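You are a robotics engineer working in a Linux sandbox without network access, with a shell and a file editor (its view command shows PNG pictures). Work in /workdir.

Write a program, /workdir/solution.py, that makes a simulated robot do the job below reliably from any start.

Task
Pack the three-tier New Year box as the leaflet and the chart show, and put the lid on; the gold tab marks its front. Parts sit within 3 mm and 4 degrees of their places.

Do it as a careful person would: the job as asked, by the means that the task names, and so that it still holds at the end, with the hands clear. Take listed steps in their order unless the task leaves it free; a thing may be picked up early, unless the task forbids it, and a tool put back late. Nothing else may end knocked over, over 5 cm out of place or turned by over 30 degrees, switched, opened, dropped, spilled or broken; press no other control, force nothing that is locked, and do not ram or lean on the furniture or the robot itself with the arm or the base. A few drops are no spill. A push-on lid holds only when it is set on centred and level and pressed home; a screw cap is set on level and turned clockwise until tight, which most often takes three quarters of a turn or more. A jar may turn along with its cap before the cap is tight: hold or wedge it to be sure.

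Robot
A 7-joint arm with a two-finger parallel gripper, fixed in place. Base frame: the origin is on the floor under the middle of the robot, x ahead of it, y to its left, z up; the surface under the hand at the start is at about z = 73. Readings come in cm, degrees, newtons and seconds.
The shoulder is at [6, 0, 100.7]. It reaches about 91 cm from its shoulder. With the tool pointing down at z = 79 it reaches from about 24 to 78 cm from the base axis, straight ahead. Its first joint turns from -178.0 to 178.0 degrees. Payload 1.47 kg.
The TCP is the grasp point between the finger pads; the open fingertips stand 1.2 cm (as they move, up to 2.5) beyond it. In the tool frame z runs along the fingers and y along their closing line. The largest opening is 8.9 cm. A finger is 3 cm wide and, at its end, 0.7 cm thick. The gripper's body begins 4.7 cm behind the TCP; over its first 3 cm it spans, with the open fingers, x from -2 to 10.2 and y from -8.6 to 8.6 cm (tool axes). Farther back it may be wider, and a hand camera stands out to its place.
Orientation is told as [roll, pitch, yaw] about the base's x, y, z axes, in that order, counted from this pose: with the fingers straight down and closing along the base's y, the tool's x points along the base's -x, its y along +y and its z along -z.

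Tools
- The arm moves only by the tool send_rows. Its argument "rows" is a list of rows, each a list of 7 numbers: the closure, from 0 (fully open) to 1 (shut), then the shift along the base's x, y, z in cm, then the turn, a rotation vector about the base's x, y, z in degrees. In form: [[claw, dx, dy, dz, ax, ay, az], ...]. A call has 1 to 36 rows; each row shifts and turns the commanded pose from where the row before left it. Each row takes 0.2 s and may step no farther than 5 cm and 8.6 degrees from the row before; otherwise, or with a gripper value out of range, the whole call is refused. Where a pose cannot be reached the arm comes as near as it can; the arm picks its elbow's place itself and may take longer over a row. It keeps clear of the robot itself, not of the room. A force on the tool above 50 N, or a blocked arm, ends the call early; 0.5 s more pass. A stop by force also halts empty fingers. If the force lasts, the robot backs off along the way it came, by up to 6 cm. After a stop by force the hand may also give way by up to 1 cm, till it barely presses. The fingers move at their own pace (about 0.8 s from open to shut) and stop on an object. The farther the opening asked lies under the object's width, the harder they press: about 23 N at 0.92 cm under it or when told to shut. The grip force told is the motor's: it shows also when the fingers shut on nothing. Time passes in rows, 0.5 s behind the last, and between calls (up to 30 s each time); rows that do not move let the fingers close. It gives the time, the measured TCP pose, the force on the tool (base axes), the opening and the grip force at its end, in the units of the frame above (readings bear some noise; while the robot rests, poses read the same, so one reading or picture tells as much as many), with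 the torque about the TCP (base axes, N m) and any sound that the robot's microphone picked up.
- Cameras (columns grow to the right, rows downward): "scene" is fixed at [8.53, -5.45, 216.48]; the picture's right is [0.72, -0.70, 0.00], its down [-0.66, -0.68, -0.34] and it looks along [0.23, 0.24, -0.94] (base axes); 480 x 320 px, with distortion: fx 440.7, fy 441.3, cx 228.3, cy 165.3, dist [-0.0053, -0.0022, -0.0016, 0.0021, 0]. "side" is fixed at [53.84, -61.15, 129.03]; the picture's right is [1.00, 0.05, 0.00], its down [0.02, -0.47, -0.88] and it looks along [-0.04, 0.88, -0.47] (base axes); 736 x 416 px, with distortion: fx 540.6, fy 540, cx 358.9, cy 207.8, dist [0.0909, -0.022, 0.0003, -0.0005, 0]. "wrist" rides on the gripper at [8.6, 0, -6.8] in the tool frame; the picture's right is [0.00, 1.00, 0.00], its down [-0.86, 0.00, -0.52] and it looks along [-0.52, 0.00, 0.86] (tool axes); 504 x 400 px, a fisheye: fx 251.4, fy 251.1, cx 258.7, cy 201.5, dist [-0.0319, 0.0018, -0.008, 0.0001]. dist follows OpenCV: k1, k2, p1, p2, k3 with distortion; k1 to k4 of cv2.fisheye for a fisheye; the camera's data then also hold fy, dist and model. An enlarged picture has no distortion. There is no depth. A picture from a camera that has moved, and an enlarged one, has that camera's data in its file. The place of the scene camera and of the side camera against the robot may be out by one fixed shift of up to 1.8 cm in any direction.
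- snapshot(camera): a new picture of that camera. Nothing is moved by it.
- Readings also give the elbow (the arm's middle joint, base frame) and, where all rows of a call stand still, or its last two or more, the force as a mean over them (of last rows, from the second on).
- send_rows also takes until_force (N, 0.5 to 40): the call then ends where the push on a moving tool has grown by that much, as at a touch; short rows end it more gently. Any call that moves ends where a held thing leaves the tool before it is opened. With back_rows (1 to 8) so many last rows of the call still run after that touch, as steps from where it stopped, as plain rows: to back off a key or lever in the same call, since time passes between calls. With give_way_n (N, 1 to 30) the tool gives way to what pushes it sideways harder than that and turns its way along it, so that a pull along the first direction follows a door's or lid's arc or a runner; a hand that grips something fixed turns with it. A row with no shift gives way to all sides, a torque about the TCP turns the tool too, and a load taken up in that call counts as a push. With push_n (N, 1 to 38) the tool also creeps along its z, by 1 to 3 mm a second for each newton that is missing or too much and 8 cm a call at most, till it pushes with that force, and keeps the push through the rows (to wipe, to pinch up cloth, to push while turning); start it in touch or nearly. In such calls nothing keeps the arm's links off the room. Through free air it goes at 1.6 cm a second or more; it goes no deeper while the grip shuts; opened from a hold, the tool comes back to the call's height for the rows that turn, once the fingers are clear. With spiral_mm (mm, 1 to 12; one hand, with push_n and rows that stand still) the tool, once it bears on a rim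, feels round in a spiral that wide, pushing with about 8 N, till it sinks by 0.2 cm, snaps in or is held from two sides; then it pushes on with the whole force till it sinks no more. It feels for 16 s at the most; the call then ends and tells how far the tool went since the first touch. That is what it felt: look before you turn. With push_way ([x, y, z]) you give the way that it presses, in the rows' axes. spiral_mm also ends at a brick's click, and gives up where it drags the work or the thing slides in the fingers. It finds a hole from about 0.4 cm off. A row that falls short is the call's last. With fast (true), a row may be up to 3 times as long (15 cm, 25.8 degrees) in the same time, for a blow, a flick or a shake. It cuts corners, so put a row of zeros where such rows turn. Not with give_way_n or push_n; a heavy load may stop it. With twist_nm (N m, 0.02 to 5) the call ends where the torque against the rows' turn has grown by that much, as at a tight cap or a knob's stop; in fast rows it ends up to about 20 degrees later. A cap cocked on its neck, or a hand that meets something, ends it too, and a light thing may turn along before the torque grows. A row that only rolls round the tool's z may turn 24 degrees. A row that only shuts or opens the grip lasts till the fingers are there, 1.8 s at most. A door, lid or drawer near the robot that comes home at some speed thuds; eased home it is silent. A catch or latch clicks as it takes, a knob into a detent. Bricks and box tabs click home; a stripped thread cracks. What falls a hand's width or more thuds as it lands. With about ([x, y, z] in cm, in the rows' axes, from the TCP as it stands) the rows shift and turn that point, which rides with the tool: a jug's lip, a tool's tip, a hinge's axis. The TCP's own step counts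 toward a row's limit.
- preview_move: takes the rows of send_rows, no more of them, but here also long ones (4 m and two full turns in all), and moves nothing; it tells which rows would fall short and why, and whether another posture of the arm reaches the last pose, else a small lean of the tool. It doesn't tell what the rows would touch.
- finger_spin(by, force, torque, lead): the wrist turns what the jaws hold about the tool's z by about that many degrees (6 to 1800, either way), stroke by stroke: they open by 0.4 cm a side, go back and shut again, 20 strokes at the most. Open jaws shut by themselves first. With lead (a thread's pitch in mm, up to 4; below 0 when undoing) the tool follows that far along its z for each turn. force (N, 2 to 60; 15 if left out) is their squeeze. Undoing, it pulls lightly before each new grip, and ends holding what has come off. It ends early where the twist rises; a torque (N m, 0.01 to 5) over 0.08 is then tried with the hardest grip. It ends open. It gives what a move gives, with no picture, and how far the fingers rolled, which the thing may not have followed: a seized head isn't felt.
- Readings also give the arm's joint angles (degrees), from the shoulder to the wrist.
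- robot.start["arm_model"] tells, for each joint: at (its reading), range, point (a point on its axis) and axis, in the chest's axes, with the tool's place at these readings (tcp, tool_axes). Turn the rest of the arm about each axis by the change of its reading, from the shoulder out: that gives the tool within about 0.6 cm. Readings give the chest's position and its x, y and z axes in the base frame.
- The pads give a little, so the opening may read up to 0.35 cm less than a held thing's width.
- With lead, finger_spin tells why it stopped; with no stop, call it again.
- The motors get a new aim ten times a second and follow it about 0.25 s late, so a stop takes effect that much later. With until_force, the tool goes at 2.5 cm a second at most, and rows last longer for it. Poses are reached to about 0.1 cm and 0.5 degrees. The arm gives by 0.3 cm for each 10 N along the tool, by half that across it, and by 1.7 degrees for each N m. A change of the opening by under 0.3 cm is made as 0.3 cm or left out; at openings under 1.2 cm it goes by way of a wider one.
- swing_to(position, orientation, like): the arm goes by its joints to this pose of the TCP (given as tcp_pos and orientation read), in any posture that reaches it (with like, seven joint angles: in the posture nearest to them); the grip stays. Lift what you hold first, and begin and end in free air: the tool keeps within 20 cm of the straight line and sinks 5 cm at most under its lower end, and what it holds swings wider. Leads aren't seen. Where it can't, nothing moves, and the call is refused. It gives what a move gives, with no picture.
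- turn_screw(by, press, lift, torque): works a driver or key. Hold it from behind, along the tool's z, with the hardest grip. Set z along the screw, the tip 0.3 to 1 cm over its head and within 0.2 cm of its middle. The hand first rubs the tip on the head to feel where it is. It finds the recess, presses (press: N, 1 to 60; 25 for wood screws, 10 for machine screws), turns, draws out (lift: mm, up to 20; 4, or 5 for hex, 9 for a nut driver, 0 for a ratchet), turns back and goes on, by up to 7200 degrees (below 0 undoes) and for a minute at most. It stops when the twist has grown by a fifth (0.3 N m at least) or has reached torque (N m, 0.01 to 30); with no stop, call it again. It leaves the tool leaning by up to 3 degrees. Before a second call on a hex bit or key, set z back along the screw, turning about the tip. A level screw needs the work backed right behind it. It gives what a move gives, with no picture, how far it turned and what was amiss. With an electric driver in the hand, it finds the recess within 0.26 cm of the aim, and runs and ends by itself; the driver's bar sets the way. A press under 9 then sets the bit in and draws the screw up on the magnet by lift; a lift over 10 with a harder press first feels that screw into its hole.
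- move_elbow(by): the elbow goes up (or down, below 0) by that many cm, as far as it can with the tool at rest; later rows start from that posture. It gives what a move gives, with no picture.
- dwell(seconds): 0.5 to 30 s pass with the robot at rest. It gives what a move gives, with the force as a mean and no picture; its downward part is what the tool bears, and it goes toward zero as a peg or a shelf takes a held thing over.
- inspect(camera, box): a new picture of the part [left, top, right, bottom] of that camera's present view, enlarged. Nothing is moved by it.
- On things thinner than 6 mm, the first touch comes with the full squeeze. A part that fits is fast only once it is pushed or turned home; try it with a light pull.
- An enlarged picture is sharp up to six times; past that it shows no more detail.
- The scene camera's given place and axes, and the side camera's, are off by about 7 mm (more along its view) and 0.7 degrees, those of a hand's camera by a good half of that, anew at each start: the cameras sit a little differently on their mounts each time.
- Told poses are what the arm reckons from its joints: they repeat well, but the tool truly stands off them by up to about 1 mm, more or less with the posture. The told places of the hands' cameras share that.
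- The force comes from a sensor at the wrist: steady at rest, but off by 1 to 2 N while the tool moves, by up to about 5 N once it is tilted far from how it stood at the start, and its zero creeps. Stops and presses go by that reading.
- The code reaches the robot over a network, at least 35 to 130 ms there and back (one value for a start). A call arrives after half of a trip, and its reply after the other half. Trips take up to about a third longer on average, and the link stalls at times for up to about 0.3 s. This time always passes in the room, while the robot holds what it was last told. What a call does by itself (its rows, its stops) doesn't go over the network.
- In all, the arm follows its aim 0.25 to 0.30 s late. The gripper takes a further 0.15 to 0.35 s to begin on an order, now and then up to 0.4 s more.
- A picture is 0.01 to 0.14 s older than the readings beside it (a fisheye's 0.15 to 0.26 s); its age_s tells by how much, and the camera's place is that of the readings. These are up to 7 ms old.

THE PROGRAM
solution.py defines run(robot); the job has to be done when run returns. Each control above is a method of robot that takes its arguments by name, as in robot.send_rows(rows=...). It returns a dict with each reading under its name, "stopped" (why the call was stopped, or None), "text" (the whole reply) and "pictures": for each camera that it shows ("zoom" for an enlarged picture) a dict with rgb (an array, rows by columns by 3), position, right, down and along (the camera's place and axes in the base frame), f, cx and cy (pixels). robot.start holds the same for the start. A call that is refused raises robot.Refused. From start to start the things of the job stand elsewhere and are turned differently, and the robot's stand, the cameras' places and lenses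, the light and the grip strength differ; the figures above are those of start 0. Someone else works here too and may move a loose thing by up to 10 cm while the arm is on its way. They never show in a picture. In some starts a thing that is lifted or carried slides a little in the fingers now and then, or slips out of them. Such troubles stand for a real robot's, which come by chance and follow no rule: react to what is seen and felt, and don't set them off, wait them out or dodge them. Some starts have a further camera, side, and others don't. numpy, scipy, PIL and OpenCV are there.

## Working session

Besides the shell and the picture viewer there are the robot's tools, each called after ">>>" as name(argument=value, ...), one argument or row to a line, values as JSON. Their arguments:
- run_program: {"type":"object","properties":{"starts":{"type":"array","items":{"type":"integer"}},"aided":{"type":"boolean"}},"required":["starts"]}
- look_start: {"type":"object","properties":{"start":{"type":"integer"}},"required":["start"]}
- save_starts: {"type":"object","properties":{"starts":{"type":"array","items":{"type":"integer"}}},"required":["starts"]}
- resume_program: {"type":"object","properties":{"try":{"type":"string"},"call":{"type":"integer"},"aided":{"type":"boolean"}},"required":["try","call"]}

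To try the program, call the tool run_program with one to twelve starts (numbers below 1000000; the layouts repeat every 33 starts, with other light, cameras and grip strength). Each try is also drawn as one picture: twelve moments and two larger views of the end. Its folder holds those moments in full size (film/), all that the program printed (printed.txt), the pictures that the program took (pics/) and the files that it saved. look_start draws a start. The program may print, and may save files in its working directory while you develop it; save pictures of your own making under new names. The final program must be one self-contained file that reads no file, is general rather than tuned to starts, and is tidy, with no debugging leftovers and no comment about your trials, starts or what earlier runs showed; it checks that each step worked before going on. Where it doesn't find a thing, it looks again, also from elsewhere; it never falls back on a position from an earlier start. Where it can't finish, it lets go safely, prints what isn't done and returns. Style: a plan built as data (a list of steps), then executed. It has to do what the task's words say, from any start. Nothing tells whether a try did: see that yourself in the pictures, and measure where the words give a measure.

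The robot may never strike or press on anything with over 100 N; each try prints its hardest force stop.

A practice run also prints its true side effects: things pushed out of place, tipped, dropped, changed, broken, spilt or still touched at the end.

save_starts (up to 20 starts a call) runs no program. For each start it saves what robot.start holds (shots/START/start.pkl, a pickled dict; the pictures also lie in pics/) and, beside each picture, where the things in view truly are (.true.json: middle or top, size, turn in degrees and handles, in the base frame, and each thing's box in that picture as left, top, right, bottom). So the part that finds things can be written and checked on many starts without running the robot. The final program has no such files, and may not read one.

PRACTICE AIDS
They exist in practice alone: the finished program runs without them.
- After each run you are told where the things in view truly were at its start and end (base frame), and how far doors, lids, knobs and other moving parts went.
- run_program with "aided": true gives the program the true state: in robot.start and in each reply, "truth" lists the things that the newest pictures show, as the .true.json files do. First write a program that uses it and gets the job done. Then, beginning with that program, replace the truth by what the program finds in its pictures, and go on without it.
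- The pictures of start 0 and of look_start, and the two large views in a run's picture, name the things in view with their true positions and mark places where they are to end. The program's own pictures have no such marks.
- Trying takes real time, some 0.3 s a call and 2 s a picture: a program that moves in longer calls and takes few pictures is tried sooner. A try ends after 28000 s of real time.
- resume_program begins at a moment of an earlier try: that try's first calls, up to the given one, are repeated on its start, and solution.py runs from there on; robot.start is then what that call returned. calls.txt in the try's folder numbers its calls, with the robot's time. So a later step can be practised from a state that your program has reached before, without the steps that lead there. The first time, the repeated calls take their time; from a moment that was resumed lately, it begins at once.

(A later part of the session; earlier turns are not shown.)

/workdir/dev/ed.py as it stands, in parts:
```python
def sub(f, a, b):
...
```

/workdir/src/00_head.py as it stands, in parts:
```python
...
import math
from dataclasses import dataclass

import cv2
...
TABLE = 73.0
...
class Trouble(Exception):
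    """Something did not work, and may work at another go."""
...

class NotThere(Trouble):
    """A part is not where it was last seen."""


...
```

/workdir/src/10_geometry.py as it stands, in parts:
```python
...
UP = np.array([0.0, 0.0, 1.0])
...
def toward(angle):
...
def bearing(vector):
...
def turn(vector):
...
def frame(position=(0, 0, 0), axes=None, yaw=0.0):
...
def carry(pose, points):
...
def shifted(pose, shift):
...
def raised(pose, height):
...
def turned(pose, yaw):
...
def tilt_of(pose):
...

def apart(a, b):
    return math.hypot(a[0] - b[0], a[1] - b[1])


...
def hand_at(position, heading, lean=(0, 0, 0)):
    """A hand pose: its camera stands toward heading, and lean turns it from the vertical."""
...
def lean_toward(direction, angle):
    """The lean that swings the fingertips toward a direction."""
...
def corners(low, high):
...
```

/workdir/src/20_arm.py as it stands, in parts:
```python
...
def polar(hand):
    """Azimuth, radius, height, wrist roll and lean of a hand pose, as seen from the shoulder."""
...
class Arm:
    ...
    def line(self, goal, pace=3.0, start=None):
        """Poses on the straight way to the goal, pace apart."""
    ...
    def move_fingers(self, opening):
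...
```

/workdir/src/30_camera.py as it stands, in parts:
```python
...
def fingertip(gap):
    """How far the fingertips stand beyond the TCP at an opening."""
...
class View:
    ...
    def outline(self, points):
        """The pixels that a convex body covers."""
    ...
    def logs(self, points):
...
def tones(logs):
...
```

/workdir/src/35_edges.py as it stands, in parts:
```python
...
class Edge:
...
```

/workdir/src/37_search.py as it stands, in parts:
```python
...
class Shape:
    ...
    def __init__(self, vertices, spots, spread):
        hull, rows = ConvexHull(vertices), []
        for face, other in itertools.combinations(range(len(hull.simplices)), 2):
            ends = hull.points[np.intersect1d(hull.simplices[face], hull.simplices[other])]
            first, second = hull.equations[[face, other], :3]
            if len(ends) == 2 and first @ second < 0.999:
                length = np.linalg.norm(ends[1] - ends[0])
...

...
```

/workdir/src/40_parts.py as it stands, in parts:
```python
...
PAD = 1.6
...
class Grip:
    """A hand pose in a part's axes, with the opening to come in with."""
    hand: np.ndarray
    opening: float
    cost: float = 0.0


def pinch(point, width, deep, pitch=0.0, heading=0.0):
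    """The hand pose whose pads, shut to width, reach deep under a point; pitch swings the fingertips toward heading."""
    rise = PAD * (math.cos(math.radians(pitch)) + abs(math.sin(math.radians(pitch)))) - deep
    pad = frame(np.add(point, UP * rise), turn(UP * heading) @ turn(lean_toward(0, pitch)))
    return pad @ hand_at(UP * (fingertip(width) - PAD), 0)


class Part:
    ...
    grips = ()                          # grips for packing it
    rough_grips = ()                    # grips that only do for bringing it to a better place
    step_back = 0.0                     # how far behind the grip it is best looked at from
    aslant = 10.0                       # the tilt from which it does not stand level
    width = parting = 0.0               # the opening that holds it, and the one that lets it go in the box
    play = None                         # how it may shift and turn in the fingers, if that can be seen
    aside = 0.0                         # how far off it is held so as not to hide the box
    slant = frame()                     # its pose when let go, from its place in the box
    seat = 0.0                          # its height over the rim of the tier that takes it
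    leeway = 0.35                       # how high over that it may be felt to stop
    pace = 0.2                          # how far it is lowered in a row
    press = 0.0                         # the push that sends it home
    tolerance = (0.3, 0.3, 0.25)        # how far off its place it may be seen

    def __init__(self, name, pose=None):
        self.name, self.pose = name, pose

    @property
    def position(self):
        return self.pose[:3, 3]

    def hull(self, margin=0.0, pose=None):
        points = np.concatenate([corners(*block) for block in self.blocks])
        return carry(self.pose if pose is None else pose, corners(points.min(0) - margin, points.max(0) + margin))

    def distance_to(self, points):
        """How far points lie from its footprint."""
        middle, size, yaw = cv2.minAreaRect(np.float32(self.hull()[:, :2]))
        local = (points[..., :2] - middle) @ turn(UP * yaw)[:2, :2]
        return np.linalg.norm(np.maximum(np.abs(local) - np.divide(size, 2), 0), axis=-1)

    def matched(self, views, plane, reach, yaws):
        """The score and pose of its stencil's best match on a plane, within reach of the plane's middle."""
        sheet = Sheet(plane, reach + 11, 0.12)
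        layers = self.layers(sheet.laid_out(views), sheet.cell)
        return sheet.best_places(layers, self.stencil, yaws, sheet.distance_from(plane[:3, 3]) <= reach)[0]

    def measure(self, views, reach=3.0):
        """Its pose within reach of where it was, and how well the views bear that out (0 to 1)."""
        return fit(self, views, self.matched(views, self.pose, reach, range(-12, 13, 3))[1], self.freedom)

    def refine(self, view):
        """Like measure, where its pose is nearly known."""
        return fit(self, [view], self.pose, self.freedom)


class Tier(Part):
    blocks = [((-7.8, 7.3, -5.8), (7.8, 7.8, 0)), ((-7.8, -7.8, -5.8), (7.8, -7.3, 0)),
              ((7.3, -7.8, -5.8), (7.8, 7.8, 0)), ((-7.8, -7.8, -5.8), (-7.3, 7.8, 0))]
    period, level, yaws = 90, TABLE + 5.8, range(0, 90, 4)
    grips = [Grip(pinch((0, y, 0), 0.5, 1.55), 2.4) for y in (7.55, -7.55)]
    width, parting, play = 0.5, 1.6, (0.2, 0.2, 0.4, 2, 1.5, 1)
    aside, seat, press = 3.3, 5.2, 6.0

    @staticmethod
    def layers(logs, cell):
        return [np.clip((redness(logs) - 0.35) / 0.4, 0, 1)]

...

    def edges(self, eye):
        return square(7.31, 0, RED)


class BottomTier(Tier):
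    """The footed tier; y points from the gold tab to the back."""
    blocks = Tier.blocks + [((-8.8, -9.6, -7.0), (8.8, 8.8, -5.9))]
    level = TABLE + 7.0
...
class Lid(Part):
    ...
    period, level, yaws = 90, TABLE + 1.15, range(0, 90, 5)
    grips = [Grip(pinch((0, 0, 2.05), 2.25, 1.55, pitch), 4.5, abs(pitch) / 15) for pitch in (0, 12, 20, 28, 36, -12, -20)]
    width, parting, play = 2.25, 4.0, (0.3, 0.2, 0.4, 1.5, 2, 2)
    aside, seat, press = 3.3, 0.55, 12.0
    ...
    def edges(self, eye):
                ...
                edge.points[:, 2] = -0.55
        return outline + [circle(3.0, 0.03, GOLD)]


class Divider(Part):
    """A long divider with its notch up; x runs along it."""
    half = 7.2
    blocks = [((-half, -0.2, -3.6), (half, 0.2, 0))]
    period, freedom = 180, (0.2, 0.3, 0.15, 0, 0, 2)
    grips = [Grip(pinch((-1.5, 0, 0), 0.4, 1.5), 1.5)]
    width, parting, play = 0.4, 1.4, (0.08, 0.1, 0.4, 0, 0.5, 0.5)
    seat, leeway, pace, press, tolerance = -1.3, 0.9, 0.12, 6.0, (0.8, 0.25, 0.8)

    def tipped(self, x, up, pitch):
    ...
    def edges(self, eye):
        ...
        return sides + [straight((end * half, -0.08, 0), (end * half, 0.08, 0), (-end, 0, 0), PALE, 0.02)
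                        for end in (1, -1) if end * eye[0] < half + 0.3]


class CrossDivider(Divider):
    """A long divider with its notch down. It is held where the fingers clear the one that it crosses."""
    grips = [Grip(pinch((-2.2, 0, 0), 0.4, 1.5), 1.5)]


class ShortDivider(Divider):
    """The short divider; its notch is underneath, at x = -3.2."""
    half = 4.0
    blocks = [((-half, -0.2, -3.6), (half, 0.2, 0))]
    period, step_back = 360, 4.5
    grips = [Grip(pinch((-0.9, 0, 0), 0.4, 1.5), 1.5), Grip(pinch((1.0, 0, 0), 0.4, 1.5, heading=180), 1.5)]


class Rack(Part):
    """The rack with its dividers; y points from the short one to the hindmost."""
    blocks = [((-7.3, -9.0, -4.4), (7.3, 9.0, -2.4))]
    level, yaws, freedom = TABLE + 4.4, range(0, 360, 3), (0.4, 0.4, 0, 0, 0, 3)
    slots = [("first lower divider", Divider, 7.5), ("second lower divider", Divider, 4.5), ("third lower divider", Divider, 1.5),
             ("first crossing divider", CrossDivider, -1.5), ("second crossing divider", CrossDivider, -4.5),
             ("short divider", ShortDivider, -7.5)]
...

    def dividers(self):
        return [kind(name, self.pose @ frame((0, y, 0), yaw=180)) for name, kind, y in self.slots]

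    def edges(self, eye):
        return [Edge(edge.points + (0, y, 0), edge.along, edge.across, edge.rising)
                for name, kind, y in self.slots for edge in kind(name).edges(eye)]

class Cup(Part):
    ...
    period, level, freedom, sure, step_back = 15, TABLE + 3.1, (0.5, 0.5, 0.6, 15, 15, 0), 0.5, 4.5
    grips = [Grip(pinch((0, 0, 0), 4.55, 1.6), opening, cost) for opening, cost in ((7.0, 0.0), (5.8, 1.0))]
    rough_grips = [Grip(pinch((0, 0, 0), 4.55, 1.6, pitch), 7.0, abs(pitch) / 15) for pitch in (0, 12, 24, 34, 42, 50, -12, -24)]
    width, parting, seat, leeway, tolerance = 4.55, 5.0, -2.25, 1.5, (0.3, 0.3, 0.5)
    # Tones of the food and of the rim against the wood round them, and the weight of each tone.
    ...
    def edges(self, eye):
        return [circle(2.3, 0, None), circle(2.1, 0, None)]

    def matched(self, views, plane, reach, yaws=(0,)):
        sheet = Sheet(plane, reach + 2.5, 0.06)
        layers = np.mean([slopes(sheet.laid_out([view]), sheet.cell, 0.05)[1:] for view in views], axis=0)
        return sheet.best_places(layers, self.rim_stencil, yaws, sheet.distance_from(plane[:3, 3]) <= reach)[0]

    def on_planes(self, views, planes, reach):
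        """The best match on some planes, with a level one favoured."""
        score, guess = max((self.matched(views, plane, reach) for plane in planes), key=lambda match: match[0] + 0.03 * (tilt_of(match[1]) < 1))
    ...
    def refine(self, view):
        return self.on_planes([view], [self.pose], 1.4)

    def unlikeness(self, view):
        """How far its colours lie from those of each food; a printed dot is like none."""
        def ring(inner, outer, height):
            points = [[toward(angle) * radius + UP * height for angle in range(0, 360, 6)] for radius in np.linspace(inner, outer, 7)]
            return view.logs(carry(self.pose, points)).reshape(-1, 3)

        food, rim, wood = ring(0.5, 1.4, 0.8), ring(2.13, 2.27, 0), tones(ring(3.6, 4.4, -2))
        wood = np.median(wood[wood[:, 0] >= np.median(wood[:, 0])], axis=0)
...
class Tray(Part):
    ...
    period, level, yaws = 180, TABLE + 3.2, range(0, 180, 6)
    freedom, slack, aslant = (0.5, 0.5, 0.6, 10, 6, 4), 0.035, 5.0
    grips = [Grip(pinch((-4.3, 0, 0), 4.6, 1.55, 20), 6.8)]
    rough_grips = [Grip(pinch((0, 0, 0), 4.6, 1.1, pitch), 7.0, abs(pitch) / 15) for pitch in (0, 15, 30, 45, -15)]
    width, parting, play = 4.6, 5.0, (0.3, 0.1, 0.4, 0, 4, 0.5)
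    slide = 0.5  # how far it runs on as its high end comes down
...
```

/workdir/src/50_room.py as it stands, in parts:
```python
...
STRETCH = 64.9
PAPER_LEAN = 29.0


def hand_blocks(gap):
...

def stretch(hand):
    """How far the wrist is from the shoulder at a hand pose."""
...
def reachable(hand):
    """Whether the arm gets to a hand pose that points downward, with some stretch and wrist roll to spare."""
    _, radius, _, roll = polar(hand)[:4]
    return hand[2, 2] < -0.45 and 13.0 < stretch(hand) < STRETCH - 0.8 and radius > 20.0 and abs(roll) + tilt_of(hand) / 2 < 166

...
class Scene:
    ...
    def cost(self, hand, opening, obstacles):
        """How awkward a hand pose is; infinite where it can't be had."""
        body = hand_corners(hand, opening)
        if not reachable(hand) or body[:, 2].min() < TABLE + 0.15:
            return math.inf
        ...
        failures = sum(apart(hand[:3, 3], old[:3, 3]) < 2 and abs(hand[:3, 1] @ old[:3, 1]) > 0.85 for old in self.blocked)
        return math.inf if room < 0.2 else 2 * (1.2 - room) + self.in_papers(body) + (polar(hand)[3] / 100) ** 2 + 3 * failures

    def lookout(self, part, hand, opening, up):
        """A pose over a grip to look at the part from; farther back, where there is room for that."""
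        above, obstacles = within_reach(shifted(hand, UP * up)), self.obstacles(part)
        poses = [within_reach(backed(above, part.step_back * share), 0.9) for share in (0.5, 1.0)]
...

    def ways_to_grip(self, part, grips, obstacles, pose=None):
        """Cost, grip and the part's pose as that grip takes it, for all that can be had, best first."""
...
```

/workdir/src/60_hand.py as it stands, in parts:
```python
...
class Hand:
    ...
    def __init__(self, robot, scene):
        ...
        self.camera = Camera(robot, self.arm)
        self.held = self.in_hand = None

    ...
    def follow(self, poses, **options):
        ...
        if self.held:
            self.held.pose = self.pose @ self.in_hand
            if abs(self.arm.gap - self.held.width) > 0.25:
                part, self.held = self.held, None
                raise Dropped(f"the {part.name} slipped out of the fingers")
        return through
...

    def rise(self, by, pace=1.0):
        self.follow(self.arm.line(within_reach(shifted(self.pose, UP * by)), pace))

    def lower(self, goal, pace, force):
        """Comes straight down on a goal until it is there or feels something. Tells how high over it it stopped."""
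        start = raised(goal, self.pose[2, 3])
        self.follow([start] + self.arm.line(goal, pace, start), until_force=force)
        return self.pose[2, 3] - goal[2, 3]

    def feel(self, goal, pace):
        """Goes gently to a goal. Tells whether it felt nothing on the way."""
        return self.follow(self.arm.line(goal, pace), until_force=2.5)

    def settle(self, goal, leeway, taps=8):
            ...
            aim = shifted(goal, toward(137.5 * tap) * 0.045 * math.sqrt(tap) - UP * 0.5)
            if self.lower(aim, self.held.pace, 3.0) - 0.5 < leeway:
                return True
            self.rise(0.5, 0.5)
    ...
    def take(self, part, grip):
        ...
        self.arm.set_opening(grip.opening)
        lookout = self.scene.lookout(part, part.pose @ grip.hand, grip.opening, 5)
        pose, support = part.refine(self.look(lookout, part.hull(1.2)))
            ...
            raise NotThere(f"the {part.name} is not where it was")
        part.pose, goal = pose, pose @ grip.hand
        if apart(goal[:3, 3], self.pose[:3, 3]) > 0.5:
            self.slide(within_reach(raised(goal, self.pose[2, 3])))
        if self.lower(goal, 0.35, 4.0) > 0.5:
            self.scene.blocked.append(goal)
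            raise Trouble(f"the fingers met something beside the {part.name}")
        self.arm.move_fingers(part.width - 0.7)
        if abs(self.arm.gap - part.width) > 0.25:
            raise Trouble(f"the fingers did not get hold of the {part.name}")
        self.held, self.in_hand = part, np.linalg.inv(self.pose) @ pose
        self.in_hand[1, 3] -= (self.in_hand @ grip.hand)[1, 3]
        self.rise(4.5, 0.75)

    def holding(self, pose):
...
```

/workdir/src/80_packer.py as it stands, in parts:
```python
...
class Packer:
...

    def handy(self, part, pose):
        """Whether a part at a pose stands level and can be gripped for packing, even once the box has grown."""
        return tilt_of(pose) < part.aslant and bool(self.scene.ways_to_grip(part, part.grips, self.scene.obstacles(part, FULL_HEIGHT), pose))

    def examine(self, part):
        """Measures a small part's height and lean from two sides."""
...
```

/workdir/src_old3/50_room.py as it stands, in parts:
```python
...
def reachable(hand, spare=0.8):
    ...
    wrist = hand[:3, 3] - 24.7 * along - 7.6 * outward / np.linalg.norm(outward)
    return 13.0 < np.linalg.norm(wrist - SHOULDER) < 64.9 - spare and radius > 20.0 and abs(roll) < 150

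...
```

View /workdir/view/m.png

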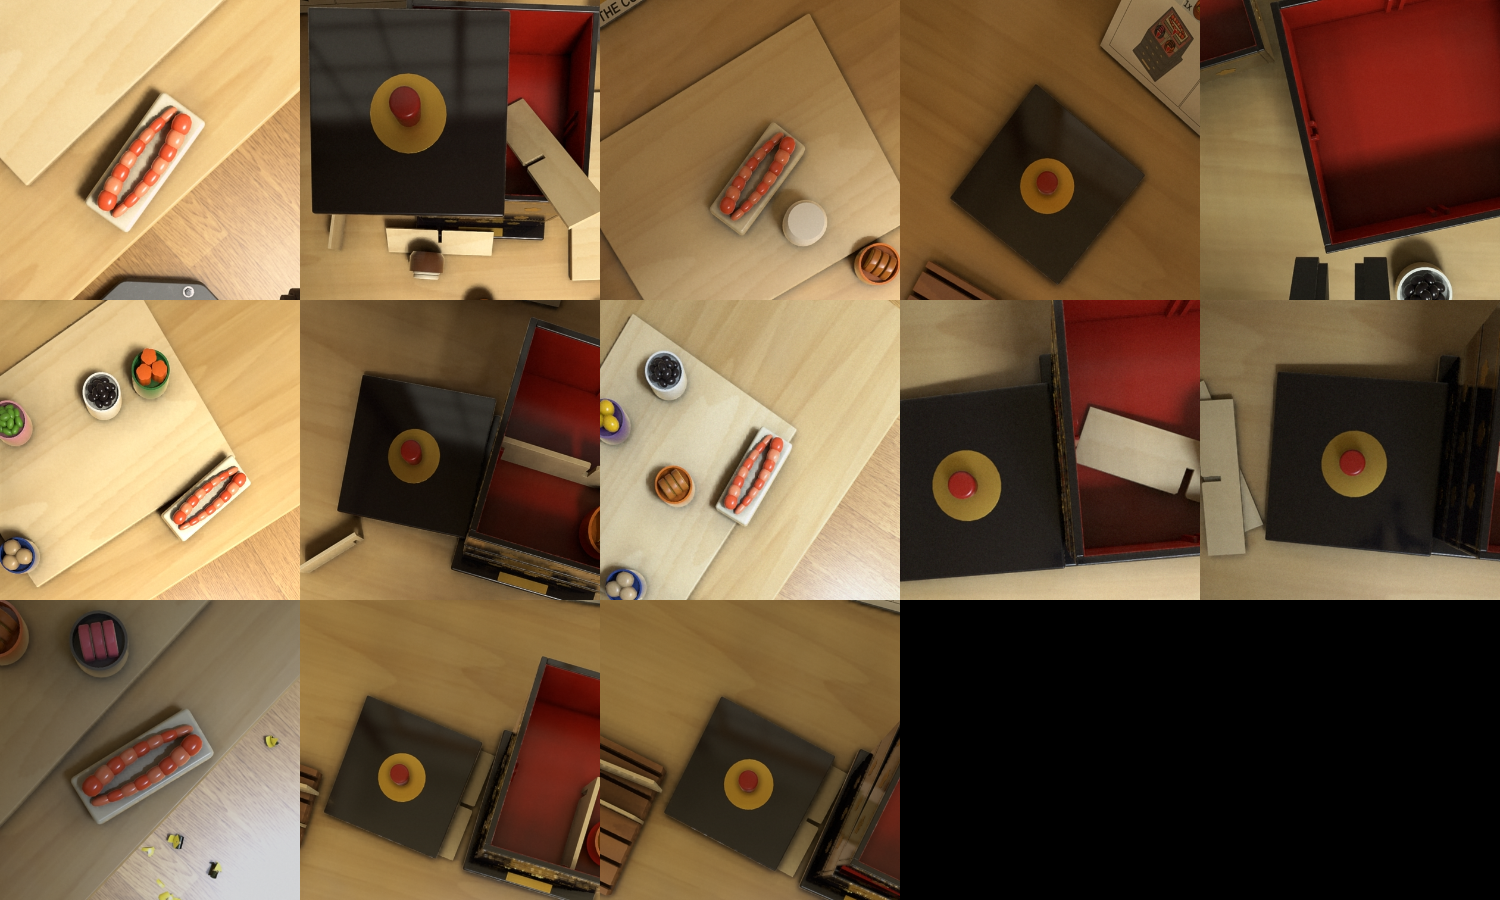

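```bash
cd /workdir; rm -rf src_old src_old2; cp -r src src_old5; cd dev; cat > e50.py <<'E'
from ed import sub
# ---- head
sub('00_head.py','from dataclasses import dataclass\n','from dataclasses import dataclass, replace\n')
sub('00_head.py','''class NotThere(Trouble):''','''class Missing(Trouble):
    """A part was not found anywhere."""


class NotThere(Trouble):''')
# ---- geometry
sub('10_geometry.py','''def apart(a, b):''','''def levelled(pose, within):
    """The pose with its steepest axis set plumb, if that leans by less than so much."""
    axis = max(np.r_[pose[:3, :3].T, -pose[:3, :3].T], key=lambda axis: axis[2])
    lean = math.degrees(math.acos(min(1.0, axis[2])))
    return frame(pose[:3, 3], turn(lean_toward(bearing(axis), lean)) @ pose[:3, :3]) if lean < within else pose


def apart(a, b):''')
# ---- search
sub('37_search.py','''        for face, other in itertools.combinations(range(len(hull.simplices)), 2):
            ends = hull.points[np.intersect1d(hull.simplices[face], hull.simplices[other])]
            first, second = hull.equations[[face, other], :3]
            if len(ends) == 2 and first @ second < 0.999:''','''        for (face, corner), other in np.ndenumerate(hull.neighbors):
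            ends = hull.points[np.delete(hull.simplices[face], corner)]
            first, second = hull.equations[[face, other], :3]
            if face < other and first @ second < 0.999:''')
# ---- parts
sub('40_parts.py','''    """A hand pose in a part's axes, with the opening to come in with."""
    hand: np.ndarray
    opening: float
    cost: float = 0.0


def pinch(point, width, deep, pitch=0.0, heading=0.0):
    """The hand pose whose pads, shut to width, reach deep under a point; pitch swings the fingertips toward heading."""
    rise = PAD * (math.cos(math.radians(pitch)) + abs(math.sin(math.radians(pitch)))) - deep
    pad = frame(np.add(point, UP * rise), turn(UP * heading) @ turn(lean_toward(0, pitch)))
    return pad @ hand_at(UP * (fingertip(width) - PAD), 0)
''','''    """A hand pose in a part's axes, with the width that it holds and the opening to come in with."""
    hand: np.ndarray
    width: float
    opening: float
    cost: float = 0.0
    gropes: bool = False  # whether the fingertips first feel for what the part lies on


def pinch(point, width, opening, deep, pitch=0.0, side=(0, 0, 0), **more):
    """A grip from above whose pads reach deep under a point. pitch swings the fingertips toward x; side turns it all."""
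    rise = PAD * (math.cos(math.radians(pitch)) + abs(math.sin(math.radians(pitch)))) - deep
    pad = frame(point, turn(side)) @ frame(UP * rise, turn(lean_toward(0, pitch)))
    return Grip(pad @ hand_at(UP * (fingertip(width) - PAD), 0), width, opening, **more)


def ring(radius, height, step=15):
    return [toward(angle) * radius + UP * height for angle in range(0, 360, step)]
''')
sub('40_parts.py','''    rough_grips = ()                    # grips that only do for bringing it to a better place
''','''    rough_grips = ()                    # grips that only do for bringing it to a better place
    rests = [[(0, 0, 0)]]               # the turns in which it may be set down, the best first
    falls = [(0, 0, 0)]                 # the turns in which it may land
    telling = 0.3                       # the score from which a search in any attitude counts
    perches = False                     # whether it may stand on the board, or aslant on its edge
''')
sub('40_parts.py','''    width = parting = 0.0               # the opening that holds it, and the one that lets it go in the box
''','''    parting = 0.0                       # the opening that lets it go in the box
''')
sub('40_parts.py','''    leeway = 0.35                       # how high over that it may be felt to stop
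''','''    leeway = 0.35                       # how high over that it may be felt to stop
    guided = 0.0                        # from how high over its seat it slides in guides
''')
sub('40_parts.py','''        self.name, self.pose = name, pose

    @property
    def position(self):
        return self.pose[:3, 3]
''','''        self.name, self.pose = name, pose
        self.stood = pose     # its pose when it was last at rest
        self.strayed = False  # whether it has got into an odd place or attitude

    @property
    def position(self):
        return self.pose[:3, 3]

    @property
    def middle(self):
        return self.hull().mean(0)

    def upright(self, pose):
        return pose[2, 2] > math.cos(math.radians(self.aslant))

    def lying(self, rest):
        """Its pose with its middle over the origin, when it rests there in a turn."""
        body = self.hull(pose=frame(axes=turn(rest)))
        return frame((*-body.mean(0)[:2], -body[:, 2].min()), turn(rest))
''')
sub('40_parts.py','''        return fit(self, [view], self.pose, self.freedom)


class Tier''','''        return fit(self, [view], self.pose, self.freedom)

    def retrace(self, view):
        """Like refine, by its whole outline."""
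        pose, support = fit(self.shape(), [view], self.pose, (0.2, 0.2, 0.2, 2, 2, 2), (0.3, 0.15, 0.1))
        return levelled(pose, 3), 1.5 * support

    def sharpened(self, pose, views):
        """Its exact pose, from the one that a search gave."""
        return levelled(fit(self, views, pose, (0.4, 0.4, 0.4, 4, 4, 4))[0], 2)


class Tier''')
sub('40_parts.py','''    grips = [Grip(pinch((0, y, 0), 0.5, 1.55), 2.4) for y in (7.55, -7.55)]
    width, parting, play = 0.5, 1.6, (0.2, 0.2, 0.4, 2, 1.5, 1)''','''    grips = [pinch((0, y, 0), 0.5, 2.4, 1.55) for y in (7.55, -7.55)]
    parting, play = 1.6, (0.2, 0.2, 0.4, 2, 1.5, 1)''')
sub('40_parts.py','''        return square(7.31, 0, RED)
''','''        return square(7.31, 0, RED)

    def shape(self):
        spots = [(point, UP, (-1.3, 1.0, -0.05)) for point in ring(8.5, 0, 90) @ turn(UP * 45) + [[0, 0, 0]]]
        return Shape(corners((-7.3, -7.3, -0.1), (7.3, 7.3, 0)), spots, (1.2, 0.6, 0.4))
''')
sub('40_parts.py','''ring(8.5, 0, 90) @ turn(UP * 45) + [[0, 0, 0]]]''','''ring(6.6, 0, 30)]''')
sub('40_parts.py','''    grips = [Grip(pinch((0, 0, 2.05), 2.25, 1.55, pitch), 4.5, abs(pitch) / 15) for pitch in (0, 12, 20, 28, 36, -12, -20)]
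    width, parting, play = 2.25, 4.0,''','''    grips = [pinch((0, 0, 2.05), 2.25, 4.5, 1.55, pitch) for pitch in (0, 12, 20, 28, 36, -12, -20)]
    parting, play = 4.0,''')
sub('40_parts.py','''        return outline + [circle(3.0, 0.03, GOLD)]
''','''        return outline + [circle(3.0, 0.03, GOLD)]

    def shape(self):
        spots = [(point, UP, (-0.27, 0.09, 0.48)) for point in ring(2.3, 0, 45)]
        spots += [(point, UP, (-1.17, -0.08, -0.23)) for point in ring(6.5, 0, 45)]
        return Shape(corners((-7.8, -7.8, -0.55), (7.8, 7.8, 0)), spots, (1.0, 0.3, 0.35))
''')
sub('40_parts.py','''    half = 7.2
    blocks = [((-half, -0.2, -3.6), (half, 0.2, 0))]
    period, freedom = 180, (0.2, 0.3, 0.15, 0, 0, 2)
    grips = [Grip(pinch((-1.5, 0, 0), 0.4, 1.5), 1.5)]
    width, parting, play = 0.4, 1.4, (0.08, 0.1, 0.4, 0, 0.5, 0.5)
    seat, leeway, pace, press, tolerance = -1.3, 0.9, 0.12, 6.0, (0.8, 0.25, 0.8)
''','''    half, notch = 7.2, (0, 0, -0.9)
    blocks = [((-half, -0.2, -3.6), (half, 0.2, 0))]
    period, freedom, aslant, telling = 180, (0.2, 0.3, 0.15, 0, 0, 2), 3.0, 0.42
    grips = [pinch((-1.5, 0, 0), 0.4, 1.5, 1.5)]
    rests = [[(0, 0, 0)], [(0, 90, 0), (0, -90, 0)], [(90, 0, 0), (-90, 0, 0)]]
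    falls = [(0, 0, 0)] + [(90, 0, 0)] * 3
    flips = [frame(-1.8 * UP, turn(flip)) @ frame(1.8 * UP) for flip in np.r_[[(0, 0, 0)], 180 * np.eye(3)]]
    parting, play = 1.4, (0.08, 0.1, 0.4, 0, 0.5, 0.5)
    seat, leeway, guided, pace, press, tolerance = -1.3, 0.9, 2.6, 0.12, 6.0, (0.8, 0.25, 0.8)

    def __init__(self, name, pose=None):
        """Lying flat, it is taken by its long edges and stood on end; from there, by its faces, it is stood upright."""
        super().__init__(name, pose)
        aims = [(-side * share * self.half, side * pitch) for side in (1, -1) for share in (0.25, 0.55) for pitch in (0, 20, 35, 45, 55)]
        grips = [pinch((x, 0, 0), 0.4, opening, 1.8, pitch, cost=3.0 - opening) for x, pitch in aims for opening in (3.0, 1.5)]
        grips += [pinch((x, 0.2, -1.8), 3.6, 5.0, 0.2, pitch, (-90, 0, 0), gropes=True) for x, pitch in aims]
        self.rough_grips = [replace(grip, hand=flip @ grip.hand) for grip in grips for flip in self.flips]
''')
sub('40_parts.py','''                        for end in (1, -1) if end * eye[0] < half + 0.3]
''','''                        for end in (1, -1) if end * eye[0] < half + 0.3]

    def shape(self):
        spots = [((share * self.half, 0, z), (0, side, 0), (-0.1, -0.03, -0.06))
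                 for share in (-0.9, -0.3, 0.3, 0.9) for z in (-0.6, -3) for side in (1, -1)]
        return Shape(corners(*self.blocks[0]), spots, (1.3, 0.14, 0.25))

    def refine(self, view):
        return self.retrace(view) if self.strayed else super().refine(view)

    def notch_contrast(self, pose, view):
        """How much the place of the notch stands out from the wood on both sides of it."""
        x, z = np.meshgrid(np.linspace(-0.6, 0.6, 25), np.linspace(-0.6, 0.6, 9))
        face = 0.2 * np.sign(carry(np.linalg.inv(pose), view.eye)[1])
        across = np.median(view.logs(carry(pose, np.stack([x, 0 * x + face, z], -1) + self.notch)), axis=0)
        return np.minimum(*[np.linalg.norm(across - side, axis=1) for side in across[[0, -1]]]).max()

    def sharpened(self, pose, views):
        pose = levelled(fit(self.shape(), views, pose, (0.3, 0.3, 0.3, 4, 4, 4), (0.15, 0.1))[0], self.aslant)
        return max((pose @ flip for flip in self.flips), key=lambda pose: np.mean(
            [self.notch_contrast(pose, view) for view in views]) + 0.02 * np.trace(pose.T @ self.stood))
''')
sub('40_parts.py','''np.trace(pose.T @ self.stood)''','''(pose * self.stood)[:3, :3].sum()''')
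sub('40_parts.py','''    grips = [Grip(pinch((-2.2, 0, 0), 0.4, 1.5), 1.5)]''','''    notch = (0, 0, -2.7)
    grips = [pinch((-2.2, 0, 0), 0.4, 1.5, 1.5)]''')
sub('40_parts.py','''    """The short divider; its notch is underneath, at x = -3.2."""
    half = 4.0''','''    """The short divider; its notch is underneath, near one end."""
    half, notch = 4.0, (-3.2, 0, -2.7)''')
sub('40_parts.py','''[Grip(pinch((-0.9, 0, 0), 0.4, 1.5), 1.5), Grip(pinch((1.0, 0, 0), 0.4, 1.5, heading=180), 1.5)]''','''[pinch((-0.9, 0, 0), 0.4, 1.5, 1.5), pinch((1.0, 0, 0), 0.4, 1.5, 1.5, side=(0, 0, 180))]''')
sub('40_parts.py','''    def dividers(self):
        return [kind(name, self.pose @ frame((0, y, 0), yaw=180)) for name, kind, y in self.slots]

    def edges(self, eye):
        return [Edge(edge.points + (0, y, 0), edge.along, edge.across, edge.rising)
                for name, kind, y in self.slots for edge in kind(name).edges(eye)]''','''    def dividers(self):
        return [kind(name, self.pose @ frame((0, y, 0), yaw=180)) for name, kind, y in self.slots]

    def edges(self, eye):
        return [Edge(edge.points + (0, y, 0), edge.along, edge.across, edge.rising)
                for name, kind, y in self.slots for edge in kind(name).edges(eye)]''')
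sub('40_parts.py','''    def __init__(self, name, pose=None):
        """Lying flat, it is taken by its long edges and stood on end; from there, by its faces, it is stood upright."""
        super().__init__(name, pose)
''','''    @cached_property
    def rough_grips(self):
        """Lying flat, it is taken by its long edges and stood on end; from there, by its faces, it is stood upright."""
''')
sub('40_parts.py','''        self.rough_grips = [replace''','''        return [replace''')
sub('00_head.py','from dataclasses import dataclass, replace\n','from dataclasses import dataclass, replace\nfrom functools import cached_property\n')
sub('40_parts.py','''    grips = [Grip(pinch((0, 0, 0), 4.55, 1.6), opening, cost) for opening, cost in ((7.0, 0.0), (5.8, 1.0))]
    rough_grips = [Grip(pinch((0, 0, 0), 4.55, 1.6, pitch), 7.0, abs(pitch) / 15) for pitch in (0, 12, 24, 34, 42, 50, -12, -24)]
    width, parting, seat, leeway, tolerance = 4.55, 5.0, -2.25, 1.5, (0.3, 0.3, 0.5)''','''    grips = [pinch((0, 0, 0), 4.55, opening, 1.6, cost=cost) for opening, cost in ((7.0, 0.0), (5.8, 1.0))]
    rough_grips = [pinch(UP * (0.5 * math.cos(math.radians(swing)) - 1), 4.55, opening, 0.85, side=(0, swing, 0), cost=cost)
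                   for swing in range(-180, 180, 10) for opening, cost in ((7.0, 0.0), (5.8, 1.5))]
    rests = [[(0, 0, 0)], [(0, 22, 0), (0, -22, 0)], [(0, 100, 0), (0, -100, 0)]]
    falls, perches = [(0, swing, 0) for swing in (0, 90, 135, 180)], True
    parting, seat, leeway, tolerance = 5.0, -2.25, 1.5, (0.3, 0.3, 0.5)''')
sub('40_parts.py','''        return [circle(2.3, 0, None), circle(2.1, 0, None)]
''','''        return [circle(2.3, 0, None), circle(2.1, 0, None)]

    def shape(self):
        food, wall = np.reshape(self.foods[self.name], (2, 3))
        spots = [(point, point * (0.23, 0.23, 0), wall) for point in ring(2.2, -0.4, 45) + ring(2.2, -1.8, 45)]
        spots += [(point, -UP, wall) for point in ring(1.2, -2.6, 90)]
        spots += [(point, point * (0.3, 0.3, 2), food) for point in ring(1.0, 0.5, 60)]
        return Shape(ring(2.3, 0) + ring(2.3, -1.95) + ring(1.85, -2.65), spots, (1.0, 0.35, 0.45))
''')
sub('40_parts.py','''        return self.on_planes([view], [self.pose], 1.4)
''','''        return self.on_planes([view], [self.pose], 1.4) if self.pose[2, 2] > 0.85 else self.retrace(view)

    def sharpened(self, pose, views):
        pose = fit(self.shape(), views, pose, (0.3, 0.3, 0.3, 4, 4, 0), (0.15, 0.1))[0]
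        return levelled(turned(pose, bearing(pose[2])), self.aslant)
''')
sub('40_parts.py','''        def ring(inner, outer, height):
            points = [[toward(angle) * radius + UP * height for angle in range(0, 360, 6)] for radius in np.linspace(inner, outer, 7)]
            return view.logs(carry(self.pose, points)).reshape(-1, 3)

        food, rim, wood = ring(0.5, 1.4, 0.8), ring(2.13, 2.27, 0), tones(ring(3.6, 4.4, -2))''','''        def band(inner, outer, height):
            return view.logs(carry(self.pose, [ring(radius, height, 6) for radius in np.linspace(inner, outer, 7)])).reshape(-1, 3)

        food, rim, wood = band(0.5, 1.4, 0.8), band(2.13, 2.27, 0), tones(band(3.6, 4.4, -2))''')
sub('40_parts.py','''    freedom, slack, aslant = (0.5, 0.5, 0.6, 10, 6, 4), 0.035, 5.0
    grips = [Grip(pinch((-4.3, 0, 0), 4.6, 1.55, 20), 6.8)]
    rough_grips = [Grip(pinch((0, 0, 0), 4.6, 1.1, pitch), 7.0, abs(pitch) / 15) for pitch in (0, 15, 30, 45, -15)]
    width, parting, play = 4.6, 5.0,''','''    freedom, slack, aslant, perches = (0.5, 0.5, 0.6, 10, 6, 4), 0.035, 5.0, True
    grips = [pinch((-4.3, 0, 0), 4.6, 6.8, 1.55, 20)]
    rough_grips = [pinch((0, 0, 0), 4.6, 7.0, 1.1, pitch) for pitch in (0, 15, 30, 45, -15)]
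    parting, play = 5.0,''')
sub('40_parts.py','''    def measure(self, views, reach=3.0):
        """It lies on''','''    def shape(self):
        spots = [((side * x, side * y, z), UP, (-0.33, 0.4, 0.08)) for x, y, z, _ in self.segments[:6] for side in (1, -1)]
        return Shape(corners(*self.blocks[0]), spots, (1.0, 0.35, 0.35))

    def measure(self, views, reach=3.0):
        """It lies on''')
# ---- room
sub('50_room.py','''def stretch(hand):''','''def clears_table(hand, gap):
    """Whether a hand pose points downward and keeps its fingers off the table, and its body off the board too."""
    if hand[2, 2] > -0.55:
        return False
    heights = hand_corners(hand, gap)[:, 2] - TABLE
    return heights.min() > 0.15 and heights[-8 * len(HAND_BLOCKS):].min() > 1.4


def way_out(hand):
    """The steepest way up along which the fingers slide off a part."""
    way = UP - hand[:3, 1] * hand[2, 1]
    return way / np.linalg.norm(way)


def stretch(hand):''')
sub('50_room.py','''    """Whether the arm gets to a hand pose that points downward, with some stretch and wrist roll to spare."""''','''    """Whether the arm gets to a hand pose, with some stretch and wrist roll to spare."""''')
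sub('50_room.py','return hand[2, 2] < -0.45 and 13.0','return 13.0')
sub('50_room.py','''        body = hand_corners(hand, opening)
        if not reachable(hand) or body[:, 2].min() < TABLE + 0.15:''','''        if not clears_table(hand, opening) or not reachable(hand):''')
sub('50_room.py','''        return math.inf if room < 0.2 else 2 * (1.2 - room) + self.in_papers(body) + (polar(hand)[3] / 100) ** 2 + 3 * failures

    def lookout(self, part, hand, opening, up):
        """A pose over a grip to look at the part from; farther back, where there is room for that."""
''','''        strain = (polar(hand)[3] / 100) ** 2 + tilt_of(hand) / 30 + 3 * abs(hand[2, 1])
        return math.inf if room < 0.2 else 2 * (1.2 - room) + self.in_papers(hand_corners(hand, opening)) + strain + 3 * failures

    def lookout(self, part, hand, opening):
        """A pose over a grip to look at the part from; farther back, where there is room for that."""
        up = max(5.0, 1.2 + part.hull()[:, 2].max() - hand_corners(hand, opening)[:, 2].min())
''')
sub('50_room.py','''    def ways_to_grip(''','''    def handy(self, part, pose):
        """Whether a part at a pose stands upright and can be gripped for packing, even once the box has grown."""
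        return part.upright(pose) and bool(self.ways_to_grip(part, part.grips, self.obstacles(part, FULL_HEIGHT), pose))

    def ways_to_grip(''')
sub('50_room.py','''PAPER_LEAN = 29.0
''','''PAPER_LEAN = 29.0
FULL_HEIGHT = BottomTier.level + 2 * Tier.seat
''')
# ---- hand
sub('60_hand.py','self.held = self.in_hand = None','self.held = self.in_hand = self.grip = None')
sub('60_hand.py','''            self.held.pose = self.pose @ self.in_hand
            if abs(self.arm.gap - self.held.width) > 0.25:
                part, self.held = self.held, None
                raise''','''            part, before = self.held, self.held.position
            part.pose = self.pose @ self.in_hand
            if abs(self.arm.gap - self.grip.width) > 0.25:
                back = before - part.position
                self.held, part.pose = None, shifted(part.pose, back * 4 / max(4, np.linalg.norm(back)))
                raise''')
sub('60_hand.py','''    def rise(self, by, pace=1.0):
        self.follow(self.arm.line(within_reach(shifted(self.pose, UP * by)), pace))

    def lower(self, goal, pace, force):
        """Comes straight down on a goal until it is there or feels something. Tells how high over it it stopped."""
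        start = raised(goal, self.pose[2, 3])
        self.follow([start] + self.arm.line(goal, pace, start), until_force=force)
        return self.pose[2, 3] - goal[2, 3]

    def feel(self, goal, pace):
        """Goes gently to a goal. Tells whether it felt nothing on the way."""
        return self.follow(self.arm.line(goal, pace), until_force=2.5)
''','''    def rise(self, by, pace=1.0, way=UP):
        self.follow(self.arm.line(within_reach(shifted(self.pose, way * by)), pace))

    def height_over(self, goal, way=UP):
        return (self.pose[:3, 3] - goal[:3, 3]) @ way

    def lower(self, goal, pace, force, way=UP):
        """Comes straight down on a goal until it is there or feels something. Tells how high over it it stopped."""
        start = shifted(goal, way * max(0.0, self.height_over(goal, way)))
        self.follow([start] + self.arm.line(goal, pace, start), until_force=force)
        return self.height_over(goal, way)

    def feel(self, goal, pace, force=2.5):
        """Goes gently to a goal. Tells whether it felt nothing on the way."""
        return self.follow(self.arm.line(goal, pace), until_force=force)
''')
sub('60_hand.py','''            if self.lower(aim, self.held.pace, 3.0) - 0.5 < leeway:
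                return True''','''            height = self.lower(aim, self.held.pace, 3.0) - 0.5
            if leeway < height < self.held.guided:
                height = self.lower(aim, self.held.pace, 7.0) - 0.5
            if height < leeway:
                return True''')
sub('60_hand.py','part.pose @ grip.hand, grip.opening, 5)','part.pose @ grip.hand, grip.opening)')
sub('60_hand.py','''        part.pose, goal = pose, pose @ grip.hand
        if apart(goal[:3, 3], self.pose[:3, 3]) > 0.5:
            self.slide(within_reach(raised(goal, self.pose[2, 3])))
        if self.lower(goal, 0.35, 4.0) > 0.5:
            self.scene.blocked.append(goal)
            raise Trouble(f"the fingers met something beside the {part.name}")
        self.arm.move_fingers(part.width - 0.7)
        if abs(self.arm.gap - part.width) > 0.25:
            raise Trouble(f"the fingers did not get hold of the {part.name}")
        self.held, self.in_hand = part, np.linalg.inv(self.pose) @ pose
        self.in_hand[1, 3] -= (self.in_hand @ grip.hand)[1, 3]
        self.rise(4.5, 0.75)
''','''        part.pose = part.stood = pose
        goal = pose @ grip.hand
        way = way_out(goal)
        start = shifted(goal, way * self.height_over(goal, way))
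        if apart(start[:3, 3], self.pose[:3, 3]) > 0.5:
            self.slide(within_reach(start))
        if self.lower(shifted(goal, way * 0.4 * grip.gropes), 0.35, 4.0, way) > 0.5:
            self.scene.blocked.append(goal)
            raise Trouble(f"the fingers met something beside the {part.name}")
        if grip.gropes:
            self.lower(shifted(goal, -way * 0.9), 0.08, 3.0, way)
            self.rise(0.2, 0.1)
        self.arm.move_fingers(grip.width - 0.7)
        if abs(self.arm.gap - grip.width) > 0.25:
            raise NotThere(f"the fingers did not get hold of the {part.name}")
        self.held, self.grip, self.in_hand = part, grip, np.linalg.inv(self.pose) @ pose
        self.in_hand[1, 3] -= (self.in_hand @ grip.hand)[1, 3]
        self.rise(4.5, 0.75, way)
''')
E
python3 e50.py; grep -n "shape()" ../src/40_parts.py
```

```text
102:        pose, support = fit(self.shape(), [view], self.pose, (0.2, 0.2, 0.2, 2, 2, 2), (0.3, 0.15, 0.1))
230:        pose = levelled(fit(self.shape(), views, pose, (0.3, 0.3, 0.3, 4, 4, 4), (0.15, 0.1))[0], self.aslant)
348:        pose = fit(self.shape(), views, pose, (0.3, 0.3, 0.3, 4, 4, 0), (0.15, 0.1))[0]
```

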